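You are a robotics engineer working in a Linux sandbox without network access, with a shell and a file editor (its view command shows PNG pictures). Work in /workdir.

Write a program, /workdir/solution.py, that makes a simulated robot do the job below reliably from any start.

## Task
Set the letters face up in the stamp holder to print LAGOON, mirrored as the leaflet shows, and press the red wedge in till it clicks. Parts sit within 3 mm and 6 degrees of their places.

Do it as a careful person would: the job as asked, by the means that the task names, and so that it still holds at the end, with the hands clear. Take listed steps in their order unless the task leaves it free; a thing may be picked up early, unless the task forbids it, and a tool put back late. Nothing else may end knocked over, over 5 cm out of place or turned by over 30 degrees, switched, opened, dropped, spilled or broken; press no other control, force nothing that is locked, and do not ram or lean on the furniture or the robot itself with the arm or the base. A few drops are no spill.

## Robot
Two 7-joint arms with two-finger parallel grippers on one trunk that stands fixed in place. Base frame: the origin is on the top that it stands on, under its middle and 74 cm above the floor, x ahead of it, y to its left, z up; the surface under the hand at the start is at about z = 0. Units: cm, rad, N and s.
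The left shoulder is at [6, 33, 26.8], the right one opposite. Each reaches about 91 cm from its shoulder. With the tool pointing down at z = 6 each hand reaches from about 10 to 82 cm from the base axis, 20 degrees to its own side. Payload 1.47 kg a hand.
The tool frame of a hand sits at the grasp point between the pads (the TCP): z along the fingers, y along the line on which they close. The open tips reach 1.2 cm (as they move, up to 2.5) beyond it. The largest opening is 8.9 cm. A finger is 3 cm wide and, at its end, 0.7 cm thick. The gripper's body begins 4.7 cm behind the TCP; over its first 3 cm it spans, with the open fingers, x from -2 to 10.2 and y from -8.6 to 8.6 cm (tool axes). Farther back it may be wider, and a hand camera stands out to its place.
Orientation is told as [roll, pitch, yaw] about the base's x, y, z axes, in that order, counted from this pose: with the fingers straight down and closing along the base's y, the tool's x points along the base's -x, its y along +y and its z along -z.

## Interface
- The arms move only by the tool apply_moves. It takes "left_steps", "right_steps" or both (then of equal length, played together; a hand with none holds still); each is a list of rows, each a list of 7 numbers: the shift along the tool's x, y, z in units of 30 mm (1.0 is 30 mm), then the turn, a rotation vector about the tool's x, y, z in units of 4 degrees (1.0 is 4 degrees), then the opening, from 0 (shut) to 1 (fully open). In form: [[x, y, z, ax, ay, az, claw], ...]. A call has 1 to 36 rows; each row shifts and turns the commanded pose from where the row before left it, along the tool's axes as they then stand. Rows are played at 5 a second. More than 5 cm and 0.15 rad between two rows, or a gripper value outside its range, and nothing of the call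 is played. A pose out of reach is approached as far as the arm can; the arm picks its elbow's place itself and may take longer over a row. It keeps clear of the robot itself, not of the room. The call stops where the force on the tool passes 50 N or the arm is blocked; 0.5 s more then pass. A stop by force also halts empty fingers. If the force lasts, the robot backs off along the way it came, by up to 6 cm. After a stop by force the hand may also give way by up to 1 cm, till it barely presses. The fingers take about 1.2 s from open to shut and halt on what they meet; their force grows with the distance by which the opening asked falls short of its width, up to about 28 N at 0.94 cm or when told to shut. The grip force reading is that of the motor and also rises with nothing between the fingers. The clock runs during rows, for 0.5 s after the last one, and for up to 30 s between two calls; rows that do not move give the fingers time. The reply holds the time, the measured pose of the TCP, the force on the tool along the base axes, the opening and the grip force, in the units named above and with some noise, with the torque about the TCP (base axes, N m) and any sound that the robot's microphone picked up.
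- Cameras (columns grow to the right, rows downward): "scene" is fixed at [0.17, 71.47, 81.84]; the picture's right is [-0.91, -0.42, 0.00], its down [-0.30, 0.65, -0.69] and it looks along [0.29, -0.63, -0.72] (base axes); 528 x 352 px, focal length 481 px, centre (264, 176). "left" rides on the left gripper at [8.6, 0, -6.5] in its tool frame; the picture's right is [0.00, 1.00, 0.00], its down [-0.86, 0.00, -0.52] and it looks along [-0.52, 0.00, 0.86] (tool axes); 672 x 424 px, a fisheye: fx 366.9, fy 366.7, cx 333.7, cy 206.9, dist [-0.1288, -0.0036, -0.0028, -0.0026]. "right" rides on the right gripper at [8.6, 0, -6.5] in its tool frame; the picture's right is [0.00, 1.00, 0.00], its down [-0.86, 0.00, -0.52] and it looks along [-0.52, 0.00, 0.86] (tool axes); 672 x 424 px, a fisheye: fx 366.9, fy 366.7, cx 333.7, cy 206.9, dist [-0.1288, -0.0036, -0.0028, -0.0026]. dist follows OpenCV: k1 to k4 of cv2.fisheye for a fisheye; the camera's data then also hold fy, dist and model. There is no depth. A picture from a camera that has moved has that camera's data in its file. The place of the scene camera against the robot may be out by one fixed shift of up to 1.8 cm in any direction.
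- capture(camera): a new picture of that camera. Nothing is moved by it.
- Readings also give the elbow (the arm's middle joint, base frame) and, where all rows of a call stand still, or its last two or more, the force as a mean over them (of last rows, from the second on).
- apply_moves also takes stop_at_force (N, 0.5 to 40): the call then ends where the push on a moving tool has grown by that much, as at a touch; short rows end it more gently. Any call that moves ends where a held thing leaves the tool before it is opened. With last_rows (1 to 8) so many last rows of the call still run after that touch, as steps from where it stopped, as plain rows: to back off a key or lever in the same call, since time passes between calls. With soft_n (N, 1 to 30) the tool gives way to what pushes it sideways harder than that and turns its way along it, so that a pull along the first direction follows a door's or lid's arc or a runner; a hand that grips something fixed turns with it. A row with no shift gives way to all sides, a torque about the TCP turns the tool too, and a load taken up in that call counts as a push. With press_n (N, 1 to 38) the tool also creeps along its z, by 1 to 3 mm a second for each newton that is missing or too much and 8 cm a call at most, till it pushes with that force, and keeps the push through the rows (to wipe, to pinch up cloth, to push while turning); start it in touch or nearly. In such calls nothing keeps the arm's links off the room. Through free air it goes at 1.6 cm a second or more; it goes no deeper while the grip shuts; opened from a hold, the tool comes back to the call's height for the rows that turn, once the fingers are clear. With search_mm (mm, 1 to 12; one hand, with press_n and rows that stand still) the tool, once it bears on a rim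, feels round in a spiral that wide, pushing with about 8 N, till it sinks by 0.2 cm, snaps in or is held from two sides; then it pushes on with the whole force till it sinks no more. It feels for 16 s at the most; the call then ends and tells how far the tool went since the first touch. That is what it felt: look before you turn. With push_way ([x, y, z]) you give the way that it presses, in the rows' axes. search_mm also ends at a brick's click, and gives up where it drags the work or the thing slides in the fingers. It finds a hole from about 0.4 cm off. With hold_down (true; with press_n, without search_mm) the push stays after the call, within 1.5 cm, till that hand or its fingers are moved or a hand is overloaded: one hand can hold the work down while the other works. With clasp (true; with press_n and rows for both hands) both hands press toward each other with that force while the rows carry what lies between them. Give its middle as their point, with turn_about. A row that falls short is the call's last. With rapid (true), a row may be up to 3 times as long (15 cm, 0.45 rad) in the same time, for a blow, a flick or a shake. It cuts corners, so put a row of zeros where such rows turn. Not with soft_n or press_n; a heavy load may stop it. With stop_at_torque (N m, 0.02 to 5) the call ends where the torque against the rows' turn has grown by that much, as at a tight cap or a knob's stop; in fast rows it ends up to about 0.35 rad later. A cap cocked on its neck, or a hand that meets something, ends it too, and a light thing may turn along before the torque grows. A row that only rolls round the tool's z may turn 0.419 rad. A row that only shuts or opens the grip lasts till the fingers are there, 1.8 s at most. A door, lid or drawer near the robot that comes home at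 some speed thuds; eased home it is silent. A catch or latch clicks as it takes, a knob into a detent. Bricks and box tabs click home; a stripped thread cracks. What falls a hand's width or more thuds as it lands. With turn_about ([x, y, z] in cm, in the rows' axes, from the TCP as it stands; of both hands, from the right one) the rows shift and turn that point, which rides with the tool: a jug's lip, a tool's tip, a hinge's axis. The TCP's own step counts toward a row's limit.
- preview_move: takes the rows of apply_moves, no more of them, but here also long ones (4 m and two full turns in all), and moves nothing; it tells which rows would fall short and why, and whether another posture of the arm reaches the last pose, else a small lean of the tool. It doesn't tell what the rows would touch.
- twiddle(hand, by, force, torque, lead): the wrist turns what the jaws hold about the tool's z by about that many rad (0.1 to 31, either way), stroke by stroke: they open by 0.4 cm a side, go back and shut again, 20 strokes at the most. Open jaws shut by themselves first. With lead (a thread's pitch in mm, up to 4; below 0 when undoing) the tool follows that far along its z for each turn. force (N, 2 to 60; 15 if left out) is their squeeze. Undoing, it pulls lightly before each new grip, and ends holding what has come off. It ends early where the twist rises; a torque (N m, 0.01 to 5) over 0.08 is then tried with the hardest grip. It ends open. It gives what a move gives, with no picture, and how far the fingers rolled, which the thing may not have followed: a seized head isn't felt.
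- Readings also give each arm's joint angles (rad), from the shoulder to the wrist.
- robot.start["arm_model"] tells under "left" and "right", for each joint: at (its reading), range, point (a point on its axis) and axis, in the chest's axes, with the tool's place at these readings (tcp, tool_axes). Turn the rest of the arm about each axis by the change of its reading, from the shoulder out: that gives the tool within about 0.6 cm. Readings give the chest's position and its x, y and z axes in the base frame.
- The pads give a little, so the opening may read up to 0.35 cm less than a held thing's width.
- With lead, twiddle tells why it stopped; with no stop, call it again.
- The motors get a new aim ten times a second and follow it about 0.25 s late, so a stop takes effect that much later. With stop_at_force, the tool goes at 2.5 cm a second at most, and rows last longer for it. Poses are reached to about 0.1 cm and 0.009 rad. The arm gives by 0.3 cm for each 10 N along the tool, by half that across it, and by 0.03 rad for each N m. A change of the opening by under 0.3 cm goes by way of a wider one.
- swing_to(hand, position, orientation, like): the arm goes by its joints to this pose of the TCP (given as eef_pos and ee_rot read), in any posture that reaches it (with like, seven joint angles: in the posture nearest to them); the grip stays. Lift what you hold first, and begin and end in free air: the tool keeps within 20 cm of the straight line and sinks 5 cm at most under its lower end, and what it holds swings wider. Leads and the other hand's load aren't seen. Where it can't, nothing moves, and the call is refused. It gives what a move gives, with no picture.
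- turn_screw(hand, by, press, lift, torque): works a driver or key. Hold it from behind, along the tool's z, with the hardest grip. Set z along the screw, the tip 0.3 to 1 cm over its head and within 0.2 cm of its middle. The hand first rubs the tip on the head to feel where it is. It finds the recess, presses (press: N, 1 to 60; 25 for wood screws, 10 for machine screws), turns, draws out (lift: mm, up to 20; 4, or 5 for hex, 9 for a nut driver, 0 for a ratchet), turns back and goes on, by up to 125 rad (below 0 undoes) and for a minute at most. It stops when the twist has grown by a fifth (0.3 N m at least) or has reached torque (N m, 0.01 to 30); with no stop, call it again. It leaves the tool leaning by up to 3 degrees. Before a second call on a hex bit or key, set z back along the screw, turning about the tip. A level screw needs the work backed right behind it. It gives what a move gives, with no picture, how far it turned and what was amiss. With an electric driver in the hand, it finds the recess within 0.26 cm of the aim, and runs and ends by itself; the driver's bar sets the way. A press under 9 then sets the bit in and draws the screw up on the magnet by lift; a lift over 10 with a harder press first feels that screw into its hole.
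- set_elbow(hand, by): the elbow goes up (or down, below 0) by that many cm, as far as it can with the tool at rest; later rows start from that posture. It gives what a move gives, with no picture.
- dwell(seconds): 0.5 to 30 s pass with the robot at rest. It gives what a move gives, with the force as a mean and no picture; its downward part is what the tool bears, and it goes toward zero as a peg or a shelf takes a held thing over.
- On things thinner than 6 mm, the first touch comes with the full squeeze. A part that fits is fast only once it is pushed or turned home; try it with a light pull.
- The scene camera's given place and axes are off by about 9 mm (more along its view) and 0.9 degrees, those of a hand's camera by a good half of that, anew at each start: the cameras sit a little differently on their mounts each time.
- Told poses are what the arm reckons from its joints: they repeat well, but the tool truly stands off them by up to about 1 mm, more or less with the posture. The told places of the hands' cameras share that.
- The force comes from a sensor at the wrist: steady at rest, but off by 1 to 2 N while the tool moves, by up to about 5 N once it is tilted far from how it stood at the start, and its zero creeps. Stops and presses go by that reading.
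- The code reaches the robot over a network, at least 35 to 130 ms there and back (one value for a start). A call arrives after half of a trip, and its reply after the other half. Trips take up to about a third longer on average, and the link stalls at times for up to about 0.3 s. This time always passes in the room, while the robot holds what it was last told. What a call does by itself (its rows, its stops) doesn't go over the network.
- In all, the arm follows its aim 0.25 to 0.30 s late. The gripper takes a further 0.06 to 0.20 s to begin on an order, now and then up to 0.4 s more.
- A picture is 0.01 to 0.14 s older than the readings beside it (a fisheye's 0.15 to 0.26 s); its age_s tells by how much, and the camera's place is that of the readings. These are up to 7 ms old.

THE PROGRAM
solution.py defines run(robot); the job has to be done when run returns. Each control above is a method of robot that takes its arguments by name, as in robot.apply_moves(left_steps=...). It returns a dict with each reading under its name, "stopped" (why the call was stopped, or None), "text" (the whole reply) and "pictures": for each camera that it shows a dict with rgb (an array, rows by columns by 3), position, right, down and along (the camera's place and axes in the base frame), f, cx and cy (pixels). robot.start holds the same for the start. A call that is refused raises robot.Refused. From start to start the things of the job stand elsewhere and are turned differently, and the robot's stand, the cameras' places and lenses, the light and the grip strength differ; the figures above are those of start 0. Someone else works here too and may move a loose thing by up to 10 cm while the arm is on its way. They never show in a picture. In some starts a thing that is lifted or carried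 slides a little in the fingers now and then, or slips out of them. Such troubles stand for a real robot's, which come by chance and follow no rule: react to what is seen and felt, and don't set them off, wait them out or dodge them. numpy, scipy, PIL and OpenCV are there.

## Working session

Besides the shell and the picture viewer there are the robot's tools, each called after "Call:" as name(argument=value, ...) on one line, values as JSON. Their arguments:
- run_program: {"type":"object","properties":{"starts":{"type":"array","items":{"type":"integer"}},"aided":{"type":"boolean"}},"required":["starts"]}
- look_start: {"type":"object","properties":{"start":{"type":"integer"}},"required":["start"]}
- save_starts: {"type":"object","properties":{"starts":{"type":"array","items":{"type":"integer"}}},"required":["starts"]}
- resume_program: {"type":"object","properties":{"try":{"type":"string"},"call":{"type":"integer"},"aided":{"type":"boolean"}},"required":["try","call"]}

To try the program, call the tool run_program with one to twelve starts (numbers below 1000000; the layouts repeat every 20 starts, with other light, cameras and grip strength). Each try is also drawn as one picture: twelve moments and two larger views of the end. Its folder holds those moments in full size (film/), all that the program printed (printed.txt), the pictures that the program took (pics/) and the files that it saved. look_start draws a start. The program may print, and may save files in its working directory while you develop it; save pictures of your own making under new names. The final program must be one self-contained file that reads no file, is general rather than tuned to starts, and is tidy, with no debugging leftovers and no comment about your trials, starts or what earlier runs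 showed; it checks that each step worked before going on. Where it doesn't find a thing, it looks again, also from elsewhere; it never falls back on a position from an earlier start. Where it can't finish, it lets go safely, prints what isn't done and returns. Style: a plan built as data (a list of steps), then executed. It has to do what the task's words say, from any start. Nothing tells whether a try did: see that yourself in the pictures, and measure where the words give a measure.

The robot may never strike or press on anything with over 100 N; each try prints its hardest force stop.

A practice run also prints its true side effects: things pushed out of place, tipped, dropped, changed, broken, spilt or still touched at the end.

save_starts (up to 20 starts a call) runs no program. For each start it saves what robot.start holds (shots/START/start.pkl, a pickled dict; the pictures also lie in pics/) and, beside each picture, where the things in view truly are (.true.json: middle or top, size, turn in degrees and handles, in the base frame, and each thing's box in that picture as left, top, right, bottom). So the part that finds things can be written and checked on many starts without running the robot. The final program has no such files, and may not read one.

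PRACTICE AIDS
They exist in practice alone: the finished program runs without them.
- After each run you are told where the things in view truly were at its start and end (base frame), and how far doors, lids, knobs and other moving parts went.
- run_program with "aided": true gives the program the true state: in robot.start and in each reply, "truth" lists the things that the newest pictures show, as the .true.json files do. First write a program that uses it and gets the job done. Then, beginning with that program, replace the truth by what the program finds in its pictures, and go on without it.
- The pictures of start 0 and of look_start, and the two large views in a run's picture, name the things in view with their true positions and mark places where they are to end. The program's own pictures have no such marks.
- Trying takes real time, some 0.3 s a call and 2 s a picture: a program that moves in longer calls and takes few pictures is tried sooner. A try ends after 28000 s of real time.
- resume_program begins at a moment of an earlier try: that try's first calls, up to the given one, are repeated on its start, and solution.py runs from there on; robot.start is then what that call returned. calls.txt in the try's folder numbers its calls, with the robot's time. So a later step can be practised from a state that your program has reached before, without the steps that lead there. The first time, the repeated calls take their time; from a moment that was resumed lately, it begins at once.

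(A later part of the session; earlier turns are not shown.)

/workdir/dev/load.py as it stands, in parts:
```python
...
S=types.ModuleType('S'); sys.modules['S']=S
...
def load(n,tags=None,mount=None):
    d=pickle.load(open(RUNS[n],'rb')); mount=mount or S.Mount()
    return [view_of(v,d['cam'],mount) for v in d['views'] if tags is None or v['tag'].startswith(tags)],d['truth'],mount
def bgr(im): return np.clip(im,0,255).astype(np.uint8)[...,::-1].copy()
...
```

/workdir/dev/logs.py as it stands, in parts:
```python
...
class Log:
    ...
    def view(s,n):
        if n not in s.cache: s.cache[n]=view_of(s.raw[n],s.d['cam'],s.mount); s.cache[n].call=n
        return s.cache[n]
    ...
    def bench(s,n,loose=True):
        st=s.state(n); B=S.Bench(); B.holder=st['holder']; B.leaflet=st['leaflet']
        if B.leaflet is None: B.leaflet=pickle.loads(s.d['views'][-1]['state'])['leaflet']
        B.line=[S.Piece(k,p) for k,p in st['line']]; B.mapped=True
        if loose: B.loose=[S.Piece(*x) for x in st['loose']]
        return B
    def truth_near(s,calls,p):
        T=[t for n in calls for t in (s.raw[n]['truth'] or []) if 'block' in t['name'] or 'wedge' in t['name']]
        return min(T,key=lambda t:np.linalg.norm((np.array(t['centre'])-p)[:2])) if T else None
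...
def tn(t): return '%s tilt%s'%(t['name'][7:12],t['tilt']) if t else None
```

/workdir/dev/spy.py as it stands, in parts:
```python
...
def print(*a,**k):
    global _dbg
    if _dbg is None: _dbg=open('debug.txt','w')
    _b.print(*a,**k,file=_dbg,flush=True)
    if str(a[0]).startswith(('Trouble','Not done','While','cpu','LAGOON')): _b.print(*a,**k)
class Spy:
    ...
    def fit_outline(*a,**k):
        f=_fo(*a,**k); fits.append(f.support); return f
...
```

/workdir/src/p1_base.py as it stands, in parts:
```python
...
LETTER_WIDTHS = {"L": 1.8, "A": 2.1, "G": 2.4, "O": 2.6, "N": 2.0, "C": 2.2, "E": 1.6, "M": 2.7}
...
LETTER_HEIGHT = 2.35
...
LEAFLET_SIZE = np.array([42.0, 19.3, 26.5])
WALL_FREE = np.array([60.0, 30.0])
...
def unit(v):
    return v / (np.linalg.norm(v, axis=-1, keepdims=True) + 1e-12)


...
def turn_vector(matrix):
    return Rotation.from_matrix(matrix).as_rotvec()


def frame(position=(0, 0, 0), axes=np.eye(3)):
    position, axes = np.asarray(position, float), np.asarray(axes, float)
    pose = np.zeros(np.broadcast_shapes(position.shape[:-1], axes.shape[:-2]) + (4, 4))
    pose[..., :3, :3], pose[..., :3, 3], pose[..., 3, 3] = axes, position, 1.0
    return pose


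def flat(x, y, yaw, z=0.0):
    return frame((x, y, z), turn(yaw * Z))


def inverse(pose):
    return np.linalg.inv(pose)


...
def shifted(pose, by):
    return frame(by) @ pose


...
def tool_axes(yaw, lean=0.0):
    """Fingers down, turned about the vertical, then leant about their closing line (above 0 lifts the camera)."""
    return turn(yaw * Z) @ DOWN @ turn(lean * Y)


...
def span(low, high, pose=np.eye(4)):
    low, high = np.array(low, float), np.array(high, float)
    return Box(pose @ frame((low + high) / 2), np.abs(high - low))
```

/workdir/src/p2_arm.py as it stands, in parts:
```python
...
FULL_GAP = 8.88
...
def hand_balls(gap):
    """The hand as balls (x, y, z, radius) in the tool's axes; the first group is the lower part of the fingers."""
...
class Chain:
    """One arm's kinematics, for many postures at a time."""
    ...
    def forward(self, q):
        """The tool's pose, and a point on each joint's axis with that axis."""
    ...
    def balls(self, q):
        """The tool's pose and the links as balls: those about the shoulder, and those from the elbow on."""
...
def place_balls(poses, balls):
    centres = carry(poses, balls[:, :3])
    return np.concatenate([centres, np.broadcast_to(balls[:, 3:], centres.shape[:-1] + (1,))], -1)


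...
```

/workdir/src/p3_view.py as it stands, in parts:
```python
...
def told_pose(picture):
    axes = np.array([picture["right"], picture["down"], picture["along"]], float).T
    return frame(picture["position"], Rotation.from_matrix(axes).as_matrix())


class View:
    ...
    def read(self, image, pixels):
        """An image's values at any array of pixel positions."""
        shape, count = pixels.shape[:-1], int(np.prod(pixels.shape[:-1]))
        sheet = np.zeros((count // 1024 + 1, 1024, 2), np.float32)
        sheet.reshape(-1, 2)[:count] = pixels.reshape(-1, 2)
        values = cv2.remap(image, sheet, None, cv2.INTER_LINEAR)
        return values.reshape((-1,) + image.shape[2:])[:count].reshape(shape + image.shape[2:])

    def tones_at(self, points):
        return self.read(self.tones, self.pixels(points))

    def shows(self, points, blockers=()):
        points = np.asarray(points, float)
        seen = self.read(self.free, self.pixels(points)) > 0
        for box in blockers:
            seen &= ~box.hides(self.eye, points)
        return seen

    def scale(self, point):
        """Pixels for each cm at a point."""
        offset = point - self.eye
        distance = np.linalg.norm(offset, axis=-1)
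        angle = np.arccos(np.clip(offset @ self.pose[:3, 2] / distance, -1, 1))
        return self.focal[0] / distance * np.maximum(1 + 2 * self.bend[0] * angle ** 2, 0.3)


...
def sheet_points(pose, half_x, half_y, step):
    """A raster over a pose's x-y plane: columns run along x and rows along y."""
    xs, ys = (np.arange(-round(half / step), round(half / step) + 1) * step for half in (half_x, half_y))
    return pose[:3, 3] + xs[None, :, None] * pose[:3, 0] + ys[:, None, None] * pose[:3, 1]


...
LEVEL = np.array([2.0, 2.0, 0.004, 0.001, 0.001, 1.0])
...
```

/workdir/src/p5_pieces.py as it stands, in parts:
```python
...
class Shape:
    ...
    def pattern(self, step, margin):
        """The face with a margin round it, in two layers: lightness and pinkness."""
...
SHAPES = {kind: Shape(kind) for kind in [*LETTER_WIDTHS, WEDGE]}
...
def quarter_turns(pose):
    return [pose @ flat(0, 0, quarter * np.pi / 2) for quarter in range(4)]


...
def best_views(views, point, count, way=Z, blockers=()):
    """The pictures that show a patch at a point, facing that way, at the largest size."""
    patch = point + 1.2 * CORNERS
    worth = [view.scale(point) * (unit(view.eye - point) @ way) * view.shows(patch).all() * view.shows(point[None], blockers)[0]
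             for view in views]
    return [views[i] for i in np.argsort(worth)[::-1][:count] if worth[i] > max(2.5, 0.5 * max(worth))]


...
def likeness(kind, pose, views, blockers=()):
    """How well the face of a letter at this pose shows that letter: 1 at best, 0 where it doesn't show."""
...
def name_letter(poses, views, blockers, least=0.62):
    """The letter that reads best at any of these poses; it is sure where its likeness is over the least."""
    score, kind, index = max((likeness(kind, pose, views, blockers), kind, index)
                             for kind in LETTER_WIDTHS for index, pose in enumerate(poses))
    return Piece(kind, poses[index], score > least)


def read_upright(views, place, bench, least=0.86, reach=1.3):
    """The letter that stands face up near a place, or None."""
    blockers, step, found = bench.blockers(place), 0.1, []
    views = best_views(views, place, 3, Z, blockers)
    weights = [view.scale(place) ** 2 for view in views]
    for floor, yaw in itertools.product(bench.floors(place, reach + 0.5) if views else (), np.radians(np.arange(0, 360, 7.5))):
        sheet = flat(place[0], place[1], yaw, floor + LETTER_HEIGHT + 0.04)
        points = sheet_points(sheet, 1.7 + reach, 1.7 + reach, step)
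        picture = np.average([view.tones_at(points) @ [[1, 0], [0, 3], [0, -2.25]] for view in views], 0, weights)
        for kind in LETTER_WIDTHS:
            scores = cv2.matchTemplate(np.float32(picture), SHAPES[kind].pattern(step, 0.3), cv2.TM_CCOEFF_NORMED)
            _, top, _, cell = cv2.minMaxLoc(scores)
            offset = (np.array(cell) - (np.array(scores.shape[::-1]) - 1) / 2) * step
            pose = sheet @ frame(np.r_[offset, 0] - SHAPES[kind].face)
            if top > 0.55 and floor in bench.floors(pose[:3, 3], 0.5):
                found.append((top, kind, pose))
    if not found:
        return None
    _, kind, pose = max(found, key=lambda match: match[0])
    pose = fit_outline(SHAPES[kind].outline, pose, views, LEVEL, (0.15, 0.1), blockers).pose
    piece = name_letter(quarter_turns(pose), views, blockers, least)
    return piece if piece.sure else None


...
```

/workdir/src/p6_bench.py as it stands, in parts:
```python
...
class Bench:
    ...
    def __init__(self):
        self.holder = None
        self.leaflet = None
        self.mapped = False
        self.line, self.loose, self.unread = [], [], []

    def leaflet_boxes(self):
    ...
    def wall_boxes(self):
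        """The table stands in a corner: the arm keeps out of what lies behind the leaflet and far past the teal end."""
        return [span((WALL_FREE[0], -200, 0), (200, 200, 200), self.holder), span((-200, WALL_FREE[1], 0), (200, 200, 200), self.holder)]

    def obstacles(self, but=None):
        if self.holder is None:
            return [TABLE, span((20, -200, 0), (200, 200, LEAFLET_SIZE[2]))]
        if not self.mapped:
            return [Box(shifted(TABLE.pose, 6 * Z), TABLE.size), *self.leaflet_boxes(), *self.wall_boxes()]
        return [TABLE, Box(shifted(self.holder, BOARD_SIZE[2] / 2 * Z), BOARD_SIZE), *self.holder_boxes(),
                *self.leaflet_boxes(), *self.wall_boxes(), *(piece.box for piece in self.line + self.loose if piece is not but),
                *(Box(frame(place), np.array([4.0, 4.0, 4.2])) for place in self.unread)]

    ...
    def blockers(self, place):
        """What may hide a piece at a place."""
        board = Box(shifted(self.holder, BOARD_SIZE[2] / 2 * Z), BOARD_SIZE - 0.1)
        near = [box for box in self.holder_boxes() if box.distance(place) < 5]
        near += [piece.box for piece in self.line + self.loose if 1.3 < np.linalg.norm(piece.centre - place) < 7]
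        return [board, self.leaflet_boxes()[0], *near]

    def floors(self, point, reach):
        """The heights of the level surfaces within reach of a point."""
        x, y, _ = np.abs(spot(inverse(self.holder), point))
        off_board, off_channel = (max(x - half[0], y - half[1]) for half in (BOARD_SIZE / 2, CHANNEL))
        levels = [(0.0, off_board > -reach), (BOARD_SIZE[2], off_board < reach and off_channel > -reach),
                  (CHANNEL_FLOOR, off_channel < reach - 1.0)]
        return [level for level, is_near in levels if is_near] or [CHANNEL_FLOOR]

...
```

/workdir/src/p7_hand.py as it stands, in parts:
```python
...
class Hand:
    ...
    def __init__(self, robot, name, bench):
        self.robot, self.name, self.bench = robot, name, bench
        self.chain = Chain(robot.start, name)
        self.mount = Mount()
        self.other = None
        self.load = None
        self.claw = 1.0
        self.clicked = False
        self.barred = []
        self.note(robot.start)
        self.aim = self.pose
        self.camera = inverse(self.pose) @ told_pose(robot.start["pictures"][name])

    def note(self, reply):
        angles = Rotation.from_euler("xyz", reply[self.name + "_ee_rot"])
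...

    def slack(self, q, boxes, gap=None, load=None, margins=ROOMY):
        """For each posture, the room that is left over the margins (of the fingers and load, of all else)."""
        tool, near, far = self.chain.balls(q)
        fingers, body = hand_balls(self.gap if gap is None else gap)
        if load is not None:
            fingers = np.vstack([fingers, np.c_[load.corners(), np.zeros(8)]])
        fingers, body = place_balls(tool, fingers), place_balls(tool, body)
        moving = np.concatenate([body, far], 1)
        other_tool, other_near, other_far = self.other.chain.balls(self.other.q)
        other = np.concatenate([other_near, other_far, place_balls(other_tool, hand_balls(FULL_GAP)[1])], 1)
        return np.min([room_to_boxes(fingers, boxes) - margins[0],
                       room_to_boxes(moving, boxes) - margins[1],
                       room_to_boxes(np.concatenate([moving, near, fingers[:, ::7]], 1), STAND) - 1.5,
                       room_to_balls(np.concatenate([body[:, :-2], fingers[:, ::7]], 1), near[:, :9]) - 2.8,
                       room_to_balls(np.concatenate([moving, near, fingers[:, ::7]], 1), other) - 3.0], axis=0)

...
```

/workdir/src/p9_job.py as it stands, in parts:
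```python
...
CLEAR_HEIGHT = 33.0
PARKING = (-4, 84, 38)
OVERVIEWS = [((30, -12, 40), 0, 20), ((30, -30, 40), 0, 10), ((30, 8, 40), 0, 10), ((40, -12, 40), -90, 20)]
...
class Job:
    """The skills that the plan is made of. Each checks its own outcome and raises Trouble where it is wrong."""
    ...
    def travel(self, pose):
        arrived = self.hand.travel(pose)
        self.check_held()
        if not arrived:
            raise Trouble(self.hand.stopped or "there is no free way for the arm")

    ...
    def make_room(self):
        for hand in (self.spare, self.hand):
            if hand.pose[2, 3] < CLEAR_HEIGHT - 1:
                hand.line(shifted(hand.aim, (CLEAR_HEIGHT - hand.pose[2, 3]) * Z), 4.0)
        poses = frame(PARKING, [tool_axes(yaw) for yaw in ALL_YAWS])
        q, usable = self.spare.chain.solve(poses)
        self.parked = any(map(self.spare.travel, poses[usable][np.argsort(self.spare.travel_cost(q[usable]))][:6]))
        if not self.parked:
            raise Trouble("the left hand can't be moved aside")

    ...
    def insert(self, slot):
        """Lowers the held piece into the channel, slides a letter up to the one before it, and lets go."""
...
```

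Call:
run_program(starts=[16,17,18,19], aided=true)

```text
start 16: the program ran to its end; ended at 413 s after 299 calls; force stops 0; side effects: none; picture: runs/023_start16/film.png
truly, at the start (base frame, cm): letter l block middle [17.3, -6.6, 2.4], turned 26.0 degrees; letter a block middle [17.5, -31.5, 2.4], turned -8.0 degrees; letter g block middle [36.7, 5.3, 2.4], turned -127.0 degrees; letter o block middle [37.8, -26.8, 2.4], turned 33.0 degrees; letter o block middle [17.5, 18.0, 2.4], turned -56.0 degrees; letter n block middle [33.8, -15.5, 2.4], turned -142.0 degrees; red locking wedge middle [24.8, 23.2, 2.3], turned -173.0 degrees; letter stamp leaflet middle [51.1, -10.7, 13.3], turned -90.0 degrees; stamp holder middle [26.8, -7.0, 2.6], turned -90.0 degrees; stamp project board middle [26.8, -7.0, 1.0], turned -90.0 degrees; letter e block middle [29.3, 19.0, 2.4], turned -90.0 degrees; folded teal t-shirt middle [39.5, 85.5, 3.1], turned -89.0 degrees; letter m block middle [19.3, 10.5, 2.4], turned -90.0 degrees; folded teal t-shirt middle [39.8, 86.0, 1.0], turned -91.0 degrees; letter c block middle [23.8, -32.0, 2.4], turned -90.0 degrees
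truly, at the end (base frame, cm): letter l block middle [26.9, -13.6, 4.4], turned -90.0 degrees; letter a block middle [26.9, -11.7, 4.4], turned -90.0 degrees; letter g block middle [26.8, -9.4, 4.4], turned -90.0 degrees; letter o block middle [26.8, -4.4, 4.4], turned -90.0 degrees; letter o block middle [26.8, -7.0, 4.4], turned 90.0 degrees; letter n block middle [26.9, -2.2, 4.4], turned 90.0 degrees; red locking wedge middle [26.9, -0.3, 4.3], turned 91.0 degrees; letter c block middle [23.8, -32.0, 2.4], turned -90.0 degrees; letter stamp leaflet middle [51.1, -10.7, 13.3], turned -90.0 degrees
Trouble at 'set the O (piece 5)': the O slipped out of the fingers
LAGOON is set and the wedge has clicked.
cpu 23 calls 293 time 413

start 17: the program ran to its end; ended at 441 s after 315 calls; force stops 0; side effects: none; picture: runs/023_start17/film.png
truly, at the start (base frame, cm): letter l block middle [14.6, -12.5, 2.4], turned -165.0 degrees; letter a block middle [37.2, -5.7, 2.4], turned -134.0 degrees; letter g block middle [35.1, -34.6, 2.4], turned 81.0 degrees; letter o block middle [38.3, -12.3, 2.4], turned 10.0 degrees; letter o block middle [29.6, 13.7, 2.4], turned -144.0 degrees; letter n block middle [14.8, -6.5, 2.4], turned 131.0 degrees; red locking wedge middle [10.9, 5.7, 0.7], turned -1.0 degrees; letter stamp leaflet middle [51.9, -13.3, 13.3], turned -92.0 degrees; letter e block middle [29.3, 9.0, 2.4], turned -90.0 degrees; letter c block middle [23.8, -42.0, 2.4], turned -90.0 degrees; stamp holder middle [26.8, -17.0, 2.6], turned -90.0 degrees; stamp project board middle [26.8, -17.0, 1.0], turned -90.0 degrees; letter m block middle [19.3, 0.5, 2.4], turned -90.0 degrees
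truly, at the end (base frame, cm): letter l block middle [26.9, -23.6, 4.4], turned -90.0 degrees; letter a block middle [26.9, -21.7, 4.4], turned -90.0 degrees; letter g block middle [26.9, -19.4, 4.4], turned -90.0 degrees; letter o block middle [26.9, -17.0, 4.4], turned -90.0 degrees; letter o block middle [26.9, -14.4, 4.4], turned 90.0 degrees; letter n block middle [26.8, -12.1, 4.4], turned -90.0 degrees; red locking wedge middle [26.9, -10.3, 4.3], turned -90.0 degrees; letter c block middle [23.8, -42.0, 2.4], turned -90.0 degrees; stamp holder middle [26.9, -17.0, 2.6], turned -90.0 degrees; stamp project board middle [26.8, -17.0, 1.0], turned -90.0 degrees; letter stamp leaflet middle [51.9, -13.3, 13.3], turned -92.0 degrees
LAGOON is set and the wedge has clicked.
cpu 24 calls 315 time 441

start 18: the program ran to its end; ended at 499 s after 357 calls; force stops 0; side effects: none; picture: runs/023_start18/film.png
truly, at the start (base frame, cm): letter l block middle [21.9, 7.6, 1.2], turned -152.0 degrees; letter a block middle [26.9, -0.5, 2.4], turned 149.0 degrees; letter g block middle [40.0, 25.1, 2.0], turned 35.0 degrees; letter o block middle [39.1, -23.5, 2.4], turned -10.0 degrees; letter o block middle [42.4, 7.4, 2.4], turned -22.0 degrees; letter n block middle [21.4, -14.2, 1.0], turned 65.0 degrees; red locking wedge middle [47.0, -14.7, 2.3], turned -21.0 degrees; letter e block middle [39.3, 19.0, 2.4], turned -90.0 degrees; stamp holder middle [36.8, -7.0, 2.6], turned -90.0 degrees; stamp project board middle [36.8, -7.0, 1.0], turned -90.0 degrees; letter m block middle [29.3, 10.5, 2.4], turned -90.0 degrees; letter stamp leaflet middle [62.8, -7.0, 13.3], turned -90.0 degrees; letter c block middle [33.8, -32.0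, 2.4], turned -90.0 degrees
truly, at the end (base frame, cm): letter l block middle [36.8, -13.7, 4.4], turned -90.0 degrees; letter a block middle [36.8, -11.7, 4.4], turned -90.0 degrees; letter g block middle [36.8, -9.5, 4.4], turned -90.0 degrees; letter o block middle [36.8, -7.0, 4.4], turned 90.0 degrees; letter o block middle [36.7, -4.4, 4.4], turned -90.0 degrees; letter n block middle [36.8, -2.2, 4.4], turned -90.0 degrees; red locking wedge middle [36.8, -0.3, 4.3], turned -90.0 degrees; letter c block middle [33.8, -32.0, 2.4], turned -90.0 degrees
LAGOON is set and the wedge has clicked.
cpu 32 calls 357 time 498

start 19: the program ran to its end; ended at 661 s after 434 calls; force stops 0; side effects: none; picture: runs/023_start19/film.png
truly, at the start (base frame, cm): letter l block middle [41.1, 3.6, 2.4], turned -132.0 degrees; letter a block middle [23.7, -19.8, 2.4], turned -36.0 degrees; letter g block middle [44.0, -28.8, 2.4], turned 44.0 degrees; letter o block middle [46.6, -12.6, 1.4], turned -102.0 degrees; letter o block middle [44.4, 8.5, 2.4], turned 162.0 degrees; letter n block middle [26.1, -32.4, 2.4], turned -66.0 degrees; red locking wedge middle [33.5, -44.6, 1.1], turned 89.0 degrees; letter c block middle [28.8, -37.0, 2.4], turned -90.0 degrees; letter stamp leaflet middle [57.8, -12.0, 13.3], turned -90.0 degrees; letter e block middle [34.3, 14.0, 2.4], turned -90.0 degrees; stamp holder middle [31.8, -12.0, 2.6], turned -90.0 degrees; stamp project board middle [31.8, -12.0, 1.0], turned -90.0 degrees; letter m block middle [24.3, 5.5, 2.4], turned -90.0 degrees
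truly, at the end (base frame, cm): letter l block middle [31.8, -18.6, 4.4], turned -90.0 degrees; letter a block middle [31.9, -16.7, 4.4], turned -90.0 degrees; letter g block middle [31.9, -14.4, 4.4], turned -90.0 degrees; letter o block middle [31.8, -9.4, 4.4], turned 90.0 degrees; letter o block middle [31.8, -12.0, 4.4], turned -90.0 degrees; letter n block middle [31.9, -7.1, 4.4], turned -90.0 degrees; red locking wedge middle [31.8, -5.3, 4.3], turned -90.0 degrees; letter c block middle [28.8, -37.0, 2.4], turned -90.0 degrees; stamp holder middle [31.8, -12.0, 2.6], turned -90.0 degrees; stamp project board middle [31.8, -12.0, 1.0], turned -90.0 degrees
Trouble at 'set the A (piece 2)': the fingers did not close on the A
LAGOON is set and the wedge has clicked.
cpu 52 calls 434 time 661
```

```bash
cd /workdir && python3 dev/odd.py runs/023_start*; sed -n 24,40p runs/022_start12/debug.txt | cut -c1-140; cat > /tmp/a.py <<'E'
import sys; sys.path.insert(0,'/workdir/dev')
from logs import *
L=Log('runs/022_start12')
for r in L.reads:
    if r[0]=='read_upright' and 117<r[5]<166: print(r[1],r[2],r[4] and r[4][0],r[5])
r=[r for r in L.reads if r[0]=='read_upright' and 117<r[5]<160 and len(r[1])==1][-1]
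v=L.view(r[1][0]); B=L.bench(r[1][0]); p=r[2]
print(v.tool[:3,3], v.scale(p), S.best_views([v],p,3,S.Z,B.blockers(p)), v.shows(p+1.2*S.CORNERS), v.shows(p[None],B.blockers(p)))
cv2.imwrite('m.png',bgr(v.rgb))
E
python3 /tmp/a.py
```

```text
== runs/023_start16
   [45] REFUSED swing_to it found no way there; nothing moved [24.09 23.76 14.44] [ 1.34  0.61  0.    1.42 -0.23  1.26 -0.92]
   [46] REFUSED swing_to it found no way there; nothing moved [24.09 23.76  9.44] [ 1.34  0.67  0.    1.47 -0.24  1.15 -0.9 ]
   [46] REFUSED swing_to it found no way there; nothing moved [24.09 23.76  9.44] [ 1.34  0.67  0.    1.47 -0.24  1.15 -0.9 ]
   [171] t240 swing_to stopped the held thing left the tool; the comm [] pos [30.1, -10.31, 19.22] F [0.0, 0.2, -0.2] gap 0.0
Trouble at 'set the O (piece 5)': the O slipped out of the fingers
   [190] REFUSED swing_to it found no way there; nothing moved [18.85 26.24 21.95] [ 1.18  0.41  0.    1.61  0.58  1.12 -1.69]
   [190] REFUSED swing_to it found no way there; nothing moved [18.85 26.24 21.95] [ 1.18  0.41  0.    1.61  0.58  1.12 -1.69]
   [190] REFUSED swing_to it found no way there; nothing moved [18.85 26.24 21.95] [ 1.18  0.41  0.    1.61  0.58  1.12 -1.69]
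   [229] held O shift [-0.   -0.01  0.25] turn [ 0.03 -0.16 -0.02] sup 0.86 first 0.81 true o blo [26.8, -4.1, 8.0] tilt0 yaw-90.0 [26.76 -4.09  7.97]
   [277] t385 row 13 force ['heard: snap'] pos [26.83, 0.52, 6.88] F [-0.4, 0.2, -0.6] gap 2.8
cpu 23 calls 293 time 413
== runs/023_start17
   [3] t4 swing_to stopped (left hand): the arm was blocked; the commanded pose [] pos [45.46, -42.56, 32.95] F [0.1, -0.4, 0.1] gap 8.88
   [262] held wedge shift [-0.24 -0.    0.12] turn [-0.01  0.13  0.02] sup 0.99 first 0.96 true king  [26.8, -1.0, 7.3] tilt0 yaw90.0 [26.73 -0.92  7.05]
   [299] t416 row 13 force ['heard: snap'] pos [26.82, -9.49, 6.82] F [-1.1, -1.0, 0.5] gap 2.81
cpu 24 calls 315 time 441
== runs/023_start18
   [341] t473 row 13 force ['heard: snap'] pos [36.8, 0.58, 6.86] F [0.5, 2.7, -1.4] gap 2.8
cpu 32 calls 357 time 498
== runs/023_start19
   [57] enter O? [ 46.55 -12.61   1.4 ] tilt90 yaw77 at [ 46.8  -12.77   1.9 ] sup 0.49
Trouble at 'set the A (piece 2)': the fingers did not close on the A
   [153] enter O? [ 46.56 -12.62   1.4 ] tilt90 yaw78 at [ 46.55 -12.77   1.9 ] sup 0.43
   [181] enter None at [ 1.81 24.75  1.9 ] sup 0.18
   [254] again False O [44.42  8.46  2.37] tilt0 yaw-17 sup 0.92 true o blo [44.4, 8.5, 2.4] tilt0 yaw162.0
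   [254] t380 picked False gap 3.89 w 2.8 hold 1.8
   [280] again True O? [ 46.56 -12.62   1.4 ] tilt90 yaw78 sup 0.73 true o blo [46.6, -12.6, 1.4] tilt90 yaw-102.0
   [418] t634 row 13 force ['heard: snap'] pos [31.84, -4.46, 6.84] F [0.1, -0.1, 1.0] gap 2.81
cpu 52 calls 434 time 661
   [117] enter O [31.04 -0.2   2.38] tilt0 yaw-7 at None sup 0.85
   [117] enter C [ 28.84 -41.96   2.38] tilt0 yaw-89 at None sup 0.86
   [117] enter A [ 36.31 -16.35   2.37] tilt0 yaw-85 at None sup 0.95
   [117] enter M [24.37  0.5   2.38] tilt0 yaw-90 at None sup 0.91
   [117] enter G [38.39 -4.67  2.38] tilt0 yaw-68 at None sup 0.91
   [117] enter E [34.38  9.04  2.38] tilt0 yaw-89 at None sup 0.88
   [117] enter O [ 44.63 -24.81   2.38] tilt0 yaw-11 at None sup 0.84
   [117] enter N [ 44.39 -19.16   2.38] tilt0 yaw-158 at None sup 0.87
   [138] enter wedge [ 41.79 -32.8    2.3 ] tilt0 yaw-135 at [ 41.88 -32.94   1.9 ] sup 0.38
   [142] slot 0 (array([-0.04, -0.02]), -0.1) sup 0.96 0.99
Done: find the pieces
Trouble at 'set the A (piece 2)': the A is no longer where it was
   [166] enter O [31.   -0.19  2.38] tilt0 yaw-7 at None sup 0.84
   [166] enter M [24.32  0.54  2.38] tilt0 yaw-90 at None sup 0.87
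   [166] enter G [38.41 -4.67  2.38] tilt0 yaw-69 at None sup 0.89
   [166] enter O [ 44.67 -24.78   2.38] tilt0 yaw-10 at None sup 0.88
   [166] enter A [ 36.43 -16.48   2.38] tilt0 yaw-85 at None sup 0.95
[121] [ 41.881 -32.937   1.9  ] None 121
[146] [ 36.306 -16.348   2.375] None 146
[ 36.91 -16.28   9.88] 23.108399893384316 [<S.View object at 0x7f2fdcbf4830>] [ True  True  True  True  True  True  True  True] [ True]
```

View /workdir/m.png

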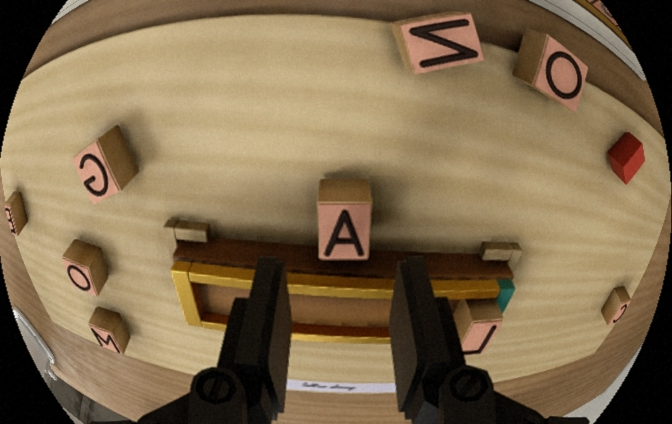

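```bash
cd /workdir && cat > /tmp/a.py <<'E'
import sys; sys.path.insert(0,'/workdir/dev')
from logs import *
from S import *
L=Log('runs/022_start12')
v=L.view(146); bench=L.bench(146); place=np.array([ 36.306,-16.348,2.375]); views=[v]; reach=1.3
blockers, step, found = bench.blockers(place), 0.1, []
print(bench.floors(place,1.8))
for floor, yaw in itertools.product(bench.floors(place, reach + 0.5), np.radians(np.arange(0, 360, 7.5))):
    sheet = flat(place[0], place[1], yaw, floor + LETTER_HEIGHT + 0.04)
    points = sheet_points(sheet, 1.7 + reach, 1.7 + reach, step)
    picture = v.tones_at(points) @ [[1, 0], [0, 3], [0, -2.25]]
    for kind in LETTER_WIDTHS:
        scores = cv2.matchTemplate(np.float32(picture), SHAPES[kind].pattern(step, 0.3), cv2.TM_CCOEFF_NORMED)
        _, top, _, cell = cv2.minMaxLoc(scores)
        found.append((top,kind,np.degrees(yaw)))
print(sorted(found)[::-1][:8])
for k in 'A':
    print(likeness(k,flat(36.4,-16.47,np.radians(-85),2.375),views,blockers))
d=L.calls
import pickle
d=pickle.load(open('runs/023_start17/log.pkl','rb'))
for c in d['calls'][:6]:
    r=c[4]; print(c[0],c[1],{k:(np.round(v,2).tolist() if k in('position','like','orientation') else '') for k,v in c[2].items()},r['time'],r['left_eef_pos'],r['left_joint angles'],r['left_wrist_force'],r['left_elbow'],r['stopped'])
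E
python3 /tmp/a.py; python3 -c "
import pickle
s=pickle.load(open('shots/17/start.pkl','rb')); print(s['left_eef_pos'],s['left_ee_rot'],s['left_joint angles'],s['right_eef_pos'])"
```

```text
[np.float64(1.2)]
[(0.5474642515182495, 'A', np.float64(277.5)), (0.5115562677383423, 'A', np.float64(270.0)), (0.4813719391822815, 'L', np.float64(180.0)), (0.46783769130706787, 'L', np.float64(187.5)), (0.46141281723976135, 'L', np.float64(172.5)), (0.4474268853664398, 'L', np.float64(195.0)), (0.441133588552475, 'A', np.float64(285.0)), (0.4214543402194977, 'E', np.float64(180.0))]
0.9657744925321233
1 apply_moves {'left_steps': ''} 1.3 [51.25, 0.73, 33.03] [0.243, 0.305, 0.471, 1.395, -0.14, 1.475, -2.431] [-0.1, 0.2, -0.1] [18.29, 27.5, 53.39] None
2 apply_moves {'right_steps': ''} 2.1 [51.24, 0.74, 33.01] [0.243, 0.305, 0.471, 1.395, -0.14, 1.475, -2.431] [0.2, 0.0, -0.1] [18.3, 27.51, 53.3] None
3 swing_to {'hand': '', 'position': [-4.0, 84.0, 38.0], 'orientation': [0.0, 0.0, -2.62], 'like': [-1.76, 0.17, 0.0, 1.4, -0.0, 1.57, -1.24]} 3.8 [50.26, 31.88, 34.64] [-0.218, 0.3, 0.309, 1.307, -0.061, 1.983, -2.206] [0.4, 3.3, -0.1] [19.51, 34.4, 53.3] stopped (left hand): the arm was blocked; the commanded pose is now the measured one
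4 swing_to {'hand': '', 'position': [-4.0, 84.0, 38.0], 'orientation': [0.0, 0.0, -2.36], 'like': [-1.76, 0.17, 0.0, 1.4, -0.0, 1.57, -0.98]} 6.3 [-4.15, 83.97, 38.02] [-1.728, 0.169, -0.045, 1.396, 0.009, 1.574, -0.983] [0.2, -0.4, -0.2] [4.21, 42.98, 54.81] None
5 swing_to {'hand': '', 'position': [30.0, -12.0, 40.0], 'orientation': [0.0, 0.35, 0.0], 'like': [0.56, -0.27, 0.0, 1.8, 0.19, 1.9, -2.54]} 12.9 [-4.03, 84.02, 38.05] [-1.726, 0.173, -0.045, 1.393, 0.009, 1.576, -0.984] [0.3, 0.0, -0.3] [4.21, 42.98, 54.81] None
6 dwell {'seconds': ''} 14.0 [-4.03, 84.02, 38.04] [-1.726, 0.173, -0.045, 1.393, 0.009, 1.576, -0.984] [0.1, 0.1, -0.3] [4.21, 42.98, 54.81] None
[51.26, 0.75, 29.56] [0.002, -0.001, 0.002] [0.232, 0.297, 0.468, 1.504, -0.136, 1.374, -2.429] [45.5, -42.56, 31.82]
```

View /workdir/runs/023_start17/film.png

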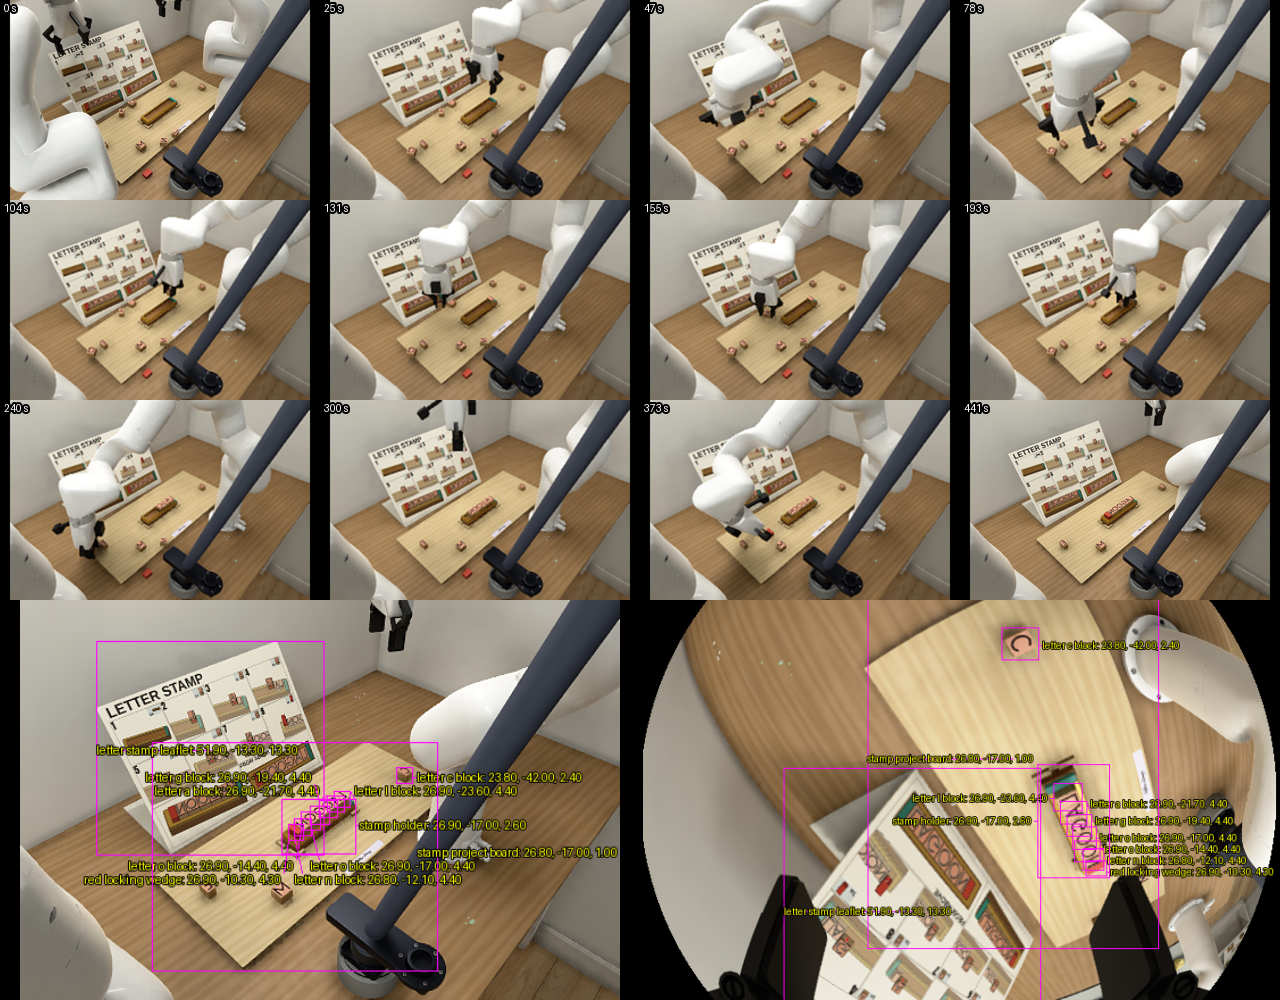

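```bash
cd /workdir && cat > dev/t29.py <<'E'
from logs import *
from S import *
import pickle,glob
def extent(ch,q):
    tool,near,far=ch.balls(q); f,b=hand_balls(FULL_GAP)
    B=np.concatenate([near,far,place_balls(tool,b),place_balls(tool,f)],1)
    return (B[...,0]+B[...,3]).max()
seen=set()
for f in sorted(glob.glob('/workdir/runs/0[12][0-9]_start*/log.pkl'))[::-1]:
    n=int(f.split('start')[1].split('/')[0])
    if n in seen or n>19: continue
    d=pickle.load(open(f,'rb'))
    if 'calls' not in d: continue
    seen.add(n); st=pickle.load(open(f'/workdir/shots/{n}/start.pkl','rb'))
    H=pickle.loads(d['views'][-1]['state'])['holder']
    out=[]
    for h in ('left','right'):
        ch=Chain(st,h); q=np.array(st[h+'_joint angles']); e0=extent(ch,q); worst=0
        for c in d['calls'][:8]:
            if c[3] or c[1]=='capture': continue
            q1=np.array(c[2]['like']) if c[1]=='swing_to' and c[2]['hand']==h else np.array(c[4][h+'_joint angles'])
            worst=max(worst,extent(ch,q+np.linspace(0,1,30)[:,None]*(q1-q))); q=np.array(c[4][h+'_joint angles'])
        out.append('%s start %s ext %.0f worst %.0f'%(h,np.round(st[h+'_eef_pos']),e0,worst))
    print(n,'wall %.0f'%(H[0,3]+37.8),*out,[c[0] for c in d['calls'] if not c[3] and c[4].get('stopped') and 'left' in c[4]['stopped'][:25]])
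E
cd dev && python3 t29.py
```

```text
19 wall 70 left start [46.  0. 35.] ext 51 worst 67 right start [ 40. -47.  26.] ext 45 worst 51 []
18 wall 75 left start [42. 20. 31.] ext 46 worst 54 right start [38. -9. 31.] ext 43 worst 51 []
17 wall 65 left start [51.  1. 30.] ext 56 worst 69 right start [ 46. -43.  32.] ext 50 worst 54 [3]
16 wall 65 left start [27. 67. 34.] ext 32 worst 32 right start [46. -2. 26.] ext 51 worst 51 []
15 wall 65 left start [36. 16. 32.] ext 40 worst 52 right start [ 40. -23.  30.] ext 45 worst 45 []
13 wall 75 left start [37. 13. 36.] ext 41 worst 55 right start [ 41. -21.  32.] ext 46 worst 50 []
12 wall 70 left start [39.  6. 28.] ext 43 worst 60 right start [ 45. -38.  26.] ext 50 worst 53 []
11 wall 70 left start [46.  2. 28.] ext 51 worst 64 right start [ 12. -73.  28.] ext 20 worst 52 []
9 wall 65 left start [38. 31. 35.] ext 43 worst 46 right start [ 38. -10.  34.] ext 43 worst 44 []
8 wall 70 left start [46.  5. 23.] ext 51 worst 64 right start [ 38. -26.  35.] ext 43 worst 46 []
7 wall 75 left start [44. 15. 28.] ext 48 worst 58 right start [ 44. -13.  27.] ext 49 worst 51 []
6 wall 70 left start [46.  1. 31.] ext 51 worst 67 right start [ 25. -68.  29.] ext 30 worst 53 []
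5 wall 75 left start [37. 12. 32.] ext 42 worst 56 right start [ 42. -20.  28.] ext 46 worst 49 []
4 wall 65 left start [35. 30. 35.] ext 39 worst 44 right start [39. -6. 29.] ext 43 worst 44 []
2 wall 70 left start [46. -5. 23.] ext 51 worst 68 right start [ 37. -38.  32.] ext 42 worst 48 []
1 wall 70 left start [44. 14. 28.] ext 49 worst 57 right start [ 35. -17.  36.] ext 40 worst 47 []
0 wall 65 left start [46. 46. 29.] ext 50 worst 50 right start [46. -1. 27.] ext 51 worst 51 []
3 wall 70 left start [45. 12. 27.] ext 49 worst 58 right start [ 38. -26.  33.] ext 43 worst 46 []
10 wall 75 left start [39.  7. 32.] ext 43 worst 60 right start [ 37. -28.  33.] ext 41 worst 50 []
14 wall 65 left start [48. 10. 30.] ext 53 worst 62 right start [ 34. -20.  36.] ext 38 worst 44 []
```

```bash
cd /workdir && python3 - <<'E'
def sub(f,a,b):
    s=open(f).read(); assert s.count(a)==1,(f,a,s.count(a)); open(f,'w').write(s.replace(a,b))
P='src/p5_pieces.py'; B='src/p6_bench.py'; H='src/p7_hand.py'; J='src/p9_job.py'
sub(P,'''    blockers, step, found = bench.blockers(place), 0.1, []
''','''    blockers, step, found = bench.blockers(place), 0.1, {}
''')
sub(P,'''            if top > 0.55 and floor in bench.floors(pose[:3, 3], 0.5):
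                found.append((top, kind, pose))
    if not found:
        return None
    _, kind, pose = max(found, key=lambda match: match[0])
    pose = fit_outline(SHAPES[kind].outline, pose, views, LEVEL, (0.15, 0.1), blockers).pose
    piece = name_letter(quarter_turns(pose), views, blockers, least)
    return piece if piece.sure else None
''','''            if top > found.get(kind, [0.4])[0] and floor in bench.floors(pose[:3, 3], 0.5):
                found[kind] = top, kind, pose
    for _, kind, pose in sorted(found.values(), reverse=True)[:3]:
        pose = fit_outline(SHAPES[kind].outline, pose, views, LEVEL, (0.15, 0.1), blockers).pose
        piece = name_letter(quarter_turns(pose), views, blockers, least)
        if piece.sure and piece.kind == kind:
            return piece
    return None
''')
sub(B,'''        self.mapped = False
        self.line''','''        self.mapped = False
        self.ahead, self.aside = 52.0, -60.0
        self.line''')
sub(B,'''        """The table stands in a corner: the arm keeps out of what lies behind the leaflet and far past the teal end."""
        return [span((WALL_FREE[0], -200, 0), (200, 200, 200), self.holder), span((-200, WALL_FREE[1], 0), (200, 200, 200), self.holder)]
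''','''        """The table stands in a corner: the arms keep out of what lies behind the leaflet and far past the teal end."""
        if self.holder is None:
            return [span((self.ahead, -200, 0), (200, 200, 200)), span((-200, -200, 0), (200, self.aside, 200))]
        return [span(low, (200, 200, 200), self.holder) for low in ((WALL_FREE[0], -200, 0), (-200, WALL_FREE[1], 0))]

    def allow(self, balls):
        """Where an arm stands at the start, there is no wall."""
        self.ahead = max(self.ahead, (balls[..., 0] + balls[..., 3]).max() + 3)
        self.aside = min(self.aside, (balls[..., 1] - balls[..., 3]).min() - 3)
''')
sub(B,'''(200, 200, LEAFLET_SIZE[2]))]''','''(200, 200, LEAFLET_SIZE[2])), *self.wall_boxes()]''')
sub(H,'''        self.camera = inverse(self.pose) @ told_pose(robot.start["pictures"][name])
''','''        self.camera = inverse(self.pose) @ told_pose(robot.start["pictures"][name])
        bench.allow(self.balls())
''')
sub(H,'''    def slack(self''','''    def balls(self):
        """The whole arm as it stands."""
        tool, near, far = self.chain.balls(self.q)
        return np.concatenate([near, far, place_balls(tool, hand_balls(FULL_GAP)[1])], 1)

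    def slack(self''')
sub(H,'''        other_tool, other_near, other_far = self.other.chain.balls(self.other.q)
        other = np.concatenate([other_near, other_far, place_balls(other_tool, hand_balls(FULL_GAP)[1])], 1)
''','')
sub(H,'''1), other) - 3.0]''','''1), self.other.balls()) - 3.0]''')
E
cat dev/t17.py; cat dev/t15.py | head -30
```

```text
from logs import *
from S import *
import glob
rec=[]
_fo=S.fit_outline; _nl=S.name_letter; _lk=S.likeness
def fo(*a,**k):
    f=_fo(*a,**k); rec.append(('s',f.support)); return f
S.fit_outline=fo
def nl(poses,views,bl):
    sc=sorted(((_lk(k,p,views,bl),k) for k in LETTER_WIDTHS for p in poses),reverse=True)
    rec.append(('l',sc[0][0],sc[0][1],[x for x in sc if x[1]!=sc[0][1]][0])); return _nl(poses,views,bl)
S.name_letter=nl
rows=[]
for f in sorted(glob.glob('runs/017_start*')):
    L=Log(f)
    for name,calls,place,_,res,n in L.reads:
        if name!='read_upright' or not calls: continue
        rec.clear(); B=L.bench(calls[-1],False)
        pc=S.read_upright([L.view(c) for c in calls],place,B)
        t=L.truth_near(calls,place)
        if len(rec)>1:
            good=t['tilt']==0 and t['name'][7].upper()==rec[1][2]
            rows.append((good,rec[1][1],rec[0][1],rec[1][2],rec[1][3],tn(t),f[-2:],len(calls)))
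for g in (False,True):
    R=sorted([r for r in rows if r[0]==g],key=lambda r:r[1])
    for r in (R if not g else R[:14]+sorted(R,key=lambda r:r[2])[:8]): print(g,'like %.2f sup %.2f'%r[1:3],r[3],'2nd %.2f %s'%r[4],r[5:])
    print(len(R))
from logs import *
from S import *
import glob
class Rob:
    def __init__(s,n): s.start=pickle.load(open('/workdir/shots/%d/start.pkl'%(n%20),'rb'))
def setup(n):
    f=glob.glob('runs/01[67]_start%d'%n)[0]; b=pickle.load(open(f+'/bench.pkl','rb'))
    B=Bench(); B.holder=b['holder']; B.leaflet=b['leaflet']; B.mapped=True; r=Rob(n)
    R=Hand(r,'right',B); L=Hand(r,'left',B); R.other=L; L.other=R; L.q=b['lq']
    B.loose=[Piece(*x) for x in b['loose']]
    return B,R
def desc(T): return 'lean %.0f roll %.0f'%(np.degrees(np.arctan2(T[2,0],-T[2,2])),np.degrees(np.arcsin(T[2,1])))
if __name__=='__main__':
  for n in (map(int,sys.argv[1:]) if sys.argv[1:] else [*range(20),28]):
    B,R=setup(n)
    for kind in ORDER:
        pc=next((p for p in B.loose if p.kind==kind),None)
        if pc is None: print(n,kind,'MISSING'); continue
        pc.sure=True
        for k in range(4):
            t0=time.time()
            if plan_setting(R,B,pc): break
            m=plan_moving(R,B,pc)
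            if m is None: print(n,pc.kind,pc.centre,'NO PLAN'); break
            g,pose=m; new=Piece(pc.kind,pose)
            print(n,pc.kind,pc.centre.round(1),'tips',pc.tips_to_go,desc(pc.pose@g.tool),'hold %.1f w %.1f'%(g.hold,g.width),'->',new.centre.round(1),new.tips_to_go,desc(pose@g.tool),'t%.1f'%(time.time()-t0))
            B.loose[B.loose.index(pc)]=new; pc=new
        B.loose.remove(pc)
```

```bash
cd /workdir && sed -i 's/        if piece.sure and piece.kind == kind:/        if piece.sure:/' src/p5_pieces.py && cat > dev/t30.py <<'E'
# replays all logged read_upright calls with the current code and compares with the truth
from logs import *
from S import *
import glob,collections
C=collections.Counter()
for f in sorted(sum((glob.glob('/workdir/runs/'+a) for a in sys.argv[1:]),[])):
    L=Log(f)
    for name,calls,place,extra,res,n in L.reads:
        if name!='read_upright' or not calls: continue
        B=L.bench(calls[-1],False); V=[L.view(c) for c in calls]
        least=0.66 if len(calls)==1 and V[0].gap<6 else 0.86
        pc=S.read_upright(V,place,B,least)
        t=L.truth_near(calls[-1:],place) ; t2=L.truth_near(calls,place)
        t=t2
        there=t and t['tilt']<4 and 'wedge' not in t['name'] and np.linalg.norm((np.array(t['centre'])-place)[:2])<1.3
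        if pc is None:
            C['none there' if there else 'none ok']+=1
            if there: print(f[-12:],n,len(calls),'missed',t['name'][7],t['centre'],'before',res and res[0])
        else:
            t=L.truth_near(calls,pc.centre); err=np.linalg.norm(np.array(t['centre'])-pc.centre)
            ok=t['name'][7].upper()==pc.kind and t['tilt']<4 and err<0.5
            C['ok' if ok else 'WRONG']+=1
            if not ok: print(f[-12:],n,len(calls),'WRONG',pc.kind,pc.centre,tn(t),t['centre'],'before',res and res[0])
print(C)
E
cd dev; (python3 t30.py '02[01]_start*' > /tmp/o1 2>&1 &) ; python3 t30.py '02[23]_start*' '019_start*'; sleep 45; cat /tmp/o1
```

```text
/023_start17 40 6 missed m [19.3, 0.5, 2.4] before None
/023_start19 38 6 missed g [44.0, -28.8, 2.4] before None
/023_start19 38 6 WRONG O [44.71   8.099  1.175] o blo tilt0 [44.4, 8.5, 2.4] before O
/023_start19 134 8 WRONG O [44.502  8.781  1.175] o blo tilt0 [44.4, 8.5, 2.4] before O
Counter({'ok': 219, 'none ok': 69, 'none there': 2, 'WRONG': 2})
```

```bash
cd /workdir && sleep 30; cat /tmp/o1; sed -i 's/levels = \[(0.0, off_board > -reach),/levels = [(0.0, off_board > 0.7 - reach),/' src/p6_bench.py && grep -n "levels = " src/p6_bench.py && cat > dev/t31.py <<'E'
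# dry run of the parking and the first overview for every layout: farthest extents
from logs import *
from S import *
class Rob:
    class Refused(Exception): pass
    def __init__(s,n): s.start=pickle.load(open('/workdir/shots/%d/start.pkl'%n,'rb'))
def fake(h,rec):
    def swing(pose,q):
        way=h.q+np.linspace(0,1,30)[:,None]*(q-h.q); tool,near,far=h.chain.balls(way)
        B=np.concatenate([near,far,place_balls(tool,hand_balls(FULL_GAP)[1])],1)
        rec.append((h.name[0],round((B[...,0]+B[...,3]).max()),round((B[...,1]-B[...,3]).min())))
        h.pose=h.aim=pose; h.q=q; h.stopped=''
    def line(pose,*a,**k):
        q=h.q.copy()
        for _ in range(10):
            t,p,ax=h.chain.forward(q); J=np.c_[np.cross(ax[0],t[0,:3,3]-p[0]),ax[0]*30].T
            q=q+np.linalg.pinv(J)@np.r_[(pose-t[0])[:3,3],30*turn_vector(pose[:3,:3]@t[0,:3,:3].T)]
        h.pose=h.aim=pose; h.q=q; return True
    h.swing=swing; h.line=line
for n in range(20):
    J=Job(Rob(n)); rec=[]; fake(J.hand,rec); fake(J.spare,rec); t=time.time()
    J.make_room(); place,*deg=OVERVIEWS[0]; ok=J.hand.travel(frame(place,tool_axes(*np.radians(deg))))
    print(n,'%.0f %.0f'%(J.bench.ahead,J.bench.aside),J.parked,ok,rec,'%.1f'%(time.time()-t))
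E
cd dev; python3 t31.py
```

```text
s/020_start6 214 6 missed o [29.6, 2.7, 2.4] before None
s/021_start7 116 8 missed o [45.3, 13.2, 2.4] before None
s/021_start8 38 6 missed a [39.1, -21.4, 2.4] before None
Counter({'ok': 297, 'none ok': 199, 'none there': 3})
83:        levels = [(0.0, off_board > 0.7 - reach), (BOARD_SIZE[2], off_board < reach and off_channel > -reach),
0 54 -60 True True [('l', 50, 17), ('r', 51, -44)] 0.1
1 52 -60 True True [('l', 49, 5), ('l', 50, 16), ('r', 43, -53)] 11.6
2 54 -60 True True [('l', 51, -14), ('l', 51, -14), ('l', 50, 16), ('r', 48, -47)] 1.3
3 52 -63 True True [('l', 50, 4), ('l', 51, 16), ('r', 43, -60)] 1.0
4 52 -60 True True [('l', 44, 22), ('r', 44, -44)] 0.1Traceback (most recent call last):
  File "/workdir/dev/t31.py", line 22, in <module>
    J.make_room(); place,*deg=OVERVIEWS[0]; ok=J.hand.travel(frame(place,tool_axes(*np.radians(deg))))
    ~~~~~~~~~~~^^
  File "/workdir/src/p9_job.py", line 77, in make_room
    raise Trouble("the left hand can't be moved aside")
S.Trouble: the left hand can't be moved aside
```

```bash
cd /workdir && python3 - <<'E'
def sub(f,a,b):
    s=open(f).read(); assert s.count(a)==1,(f,a,s.count(a)); open(f,'w').write(s.replace(a,b))
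B='src/p6_bench.py'; H='src/p7_hand.py'; J='src/p9_job.py'
sub(B,'''        self.ahead, self.aside = 52.0, -60.0
''','')
sub(B,'''        if self.holder is None:
            return [span((self.ahead, -200, 0), (200, 200, 200)), span((-200, -200, 0), (200, self.aside, 200))]
''','')
sub(B,'''
    def allow(self, balls):
        """Where an arm stands at the start, there is no wall."""
        self.ahead = max(self.ahead, (balls[..., 0] + balls[..., 3]).max() + 3)
        self.aside = min(self.aside, (balls[..., 1] - balls[..., 3]).min() - 3)
''','')
sub(B,'''(200, 200, LEAFLET_SIZE[2])), *self.wall_boxes()]''','''(200, 200, LEAFLET_SIZE[2])), span((58, -200, 0), (200, 200, 200))]''')
sub(B,'''    def obstacles(self, but=None):
''','''    def obstacles(self, but=None):
        """All that the arms keep clear of: the less is known, the more."""
''')
sub(H,'''        bench.allow(self.balls())
''','')
sub(J,'''        for hand in (self.spare, self.hand):
            if hand.pose[2, 3] < CLEAR_HEIGHT - 1:
                hand.line(shifted(hand.aim, (CLEAR_HEIGHT - hand.pose[2, 3]) * Z), 4.0)
''','''        """Lifts both hands and draws them in, so that they can swing, and parks the left one."""
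        for hand in (self.spare, self.hand):
            out = (hand.pose[:3, 3] - hand.chain.shoulder) * [1, 1, 0]
            inward = unit(out) * min(0, SWING_RADIUS - np.linalg.norm(out))
            hand.line(shifted(hand.aim, inward + max(0, CLEAR_HEIGHT - hand.pose[2, 3]) * Z), 3.0)
''')
sub(J,'''PARKING = ''','''SWING_RADIUS = 38.0
PARKING = ''')
E
cd dev; python3 t31.py
```

```text
Traceback (most recent call last):
  File "/workdir/dev/t31.py", line 23, in <module>
    print(n,'%.0f %.0f'%(J.bench.ahead,J.bench.aside),J.parked,ok,rec,'%.1f'%(time.time()-t))
                         ^^^^^^^^^^^^^
AttributeError: 'Bench' object has no attribute 'ahead'
```

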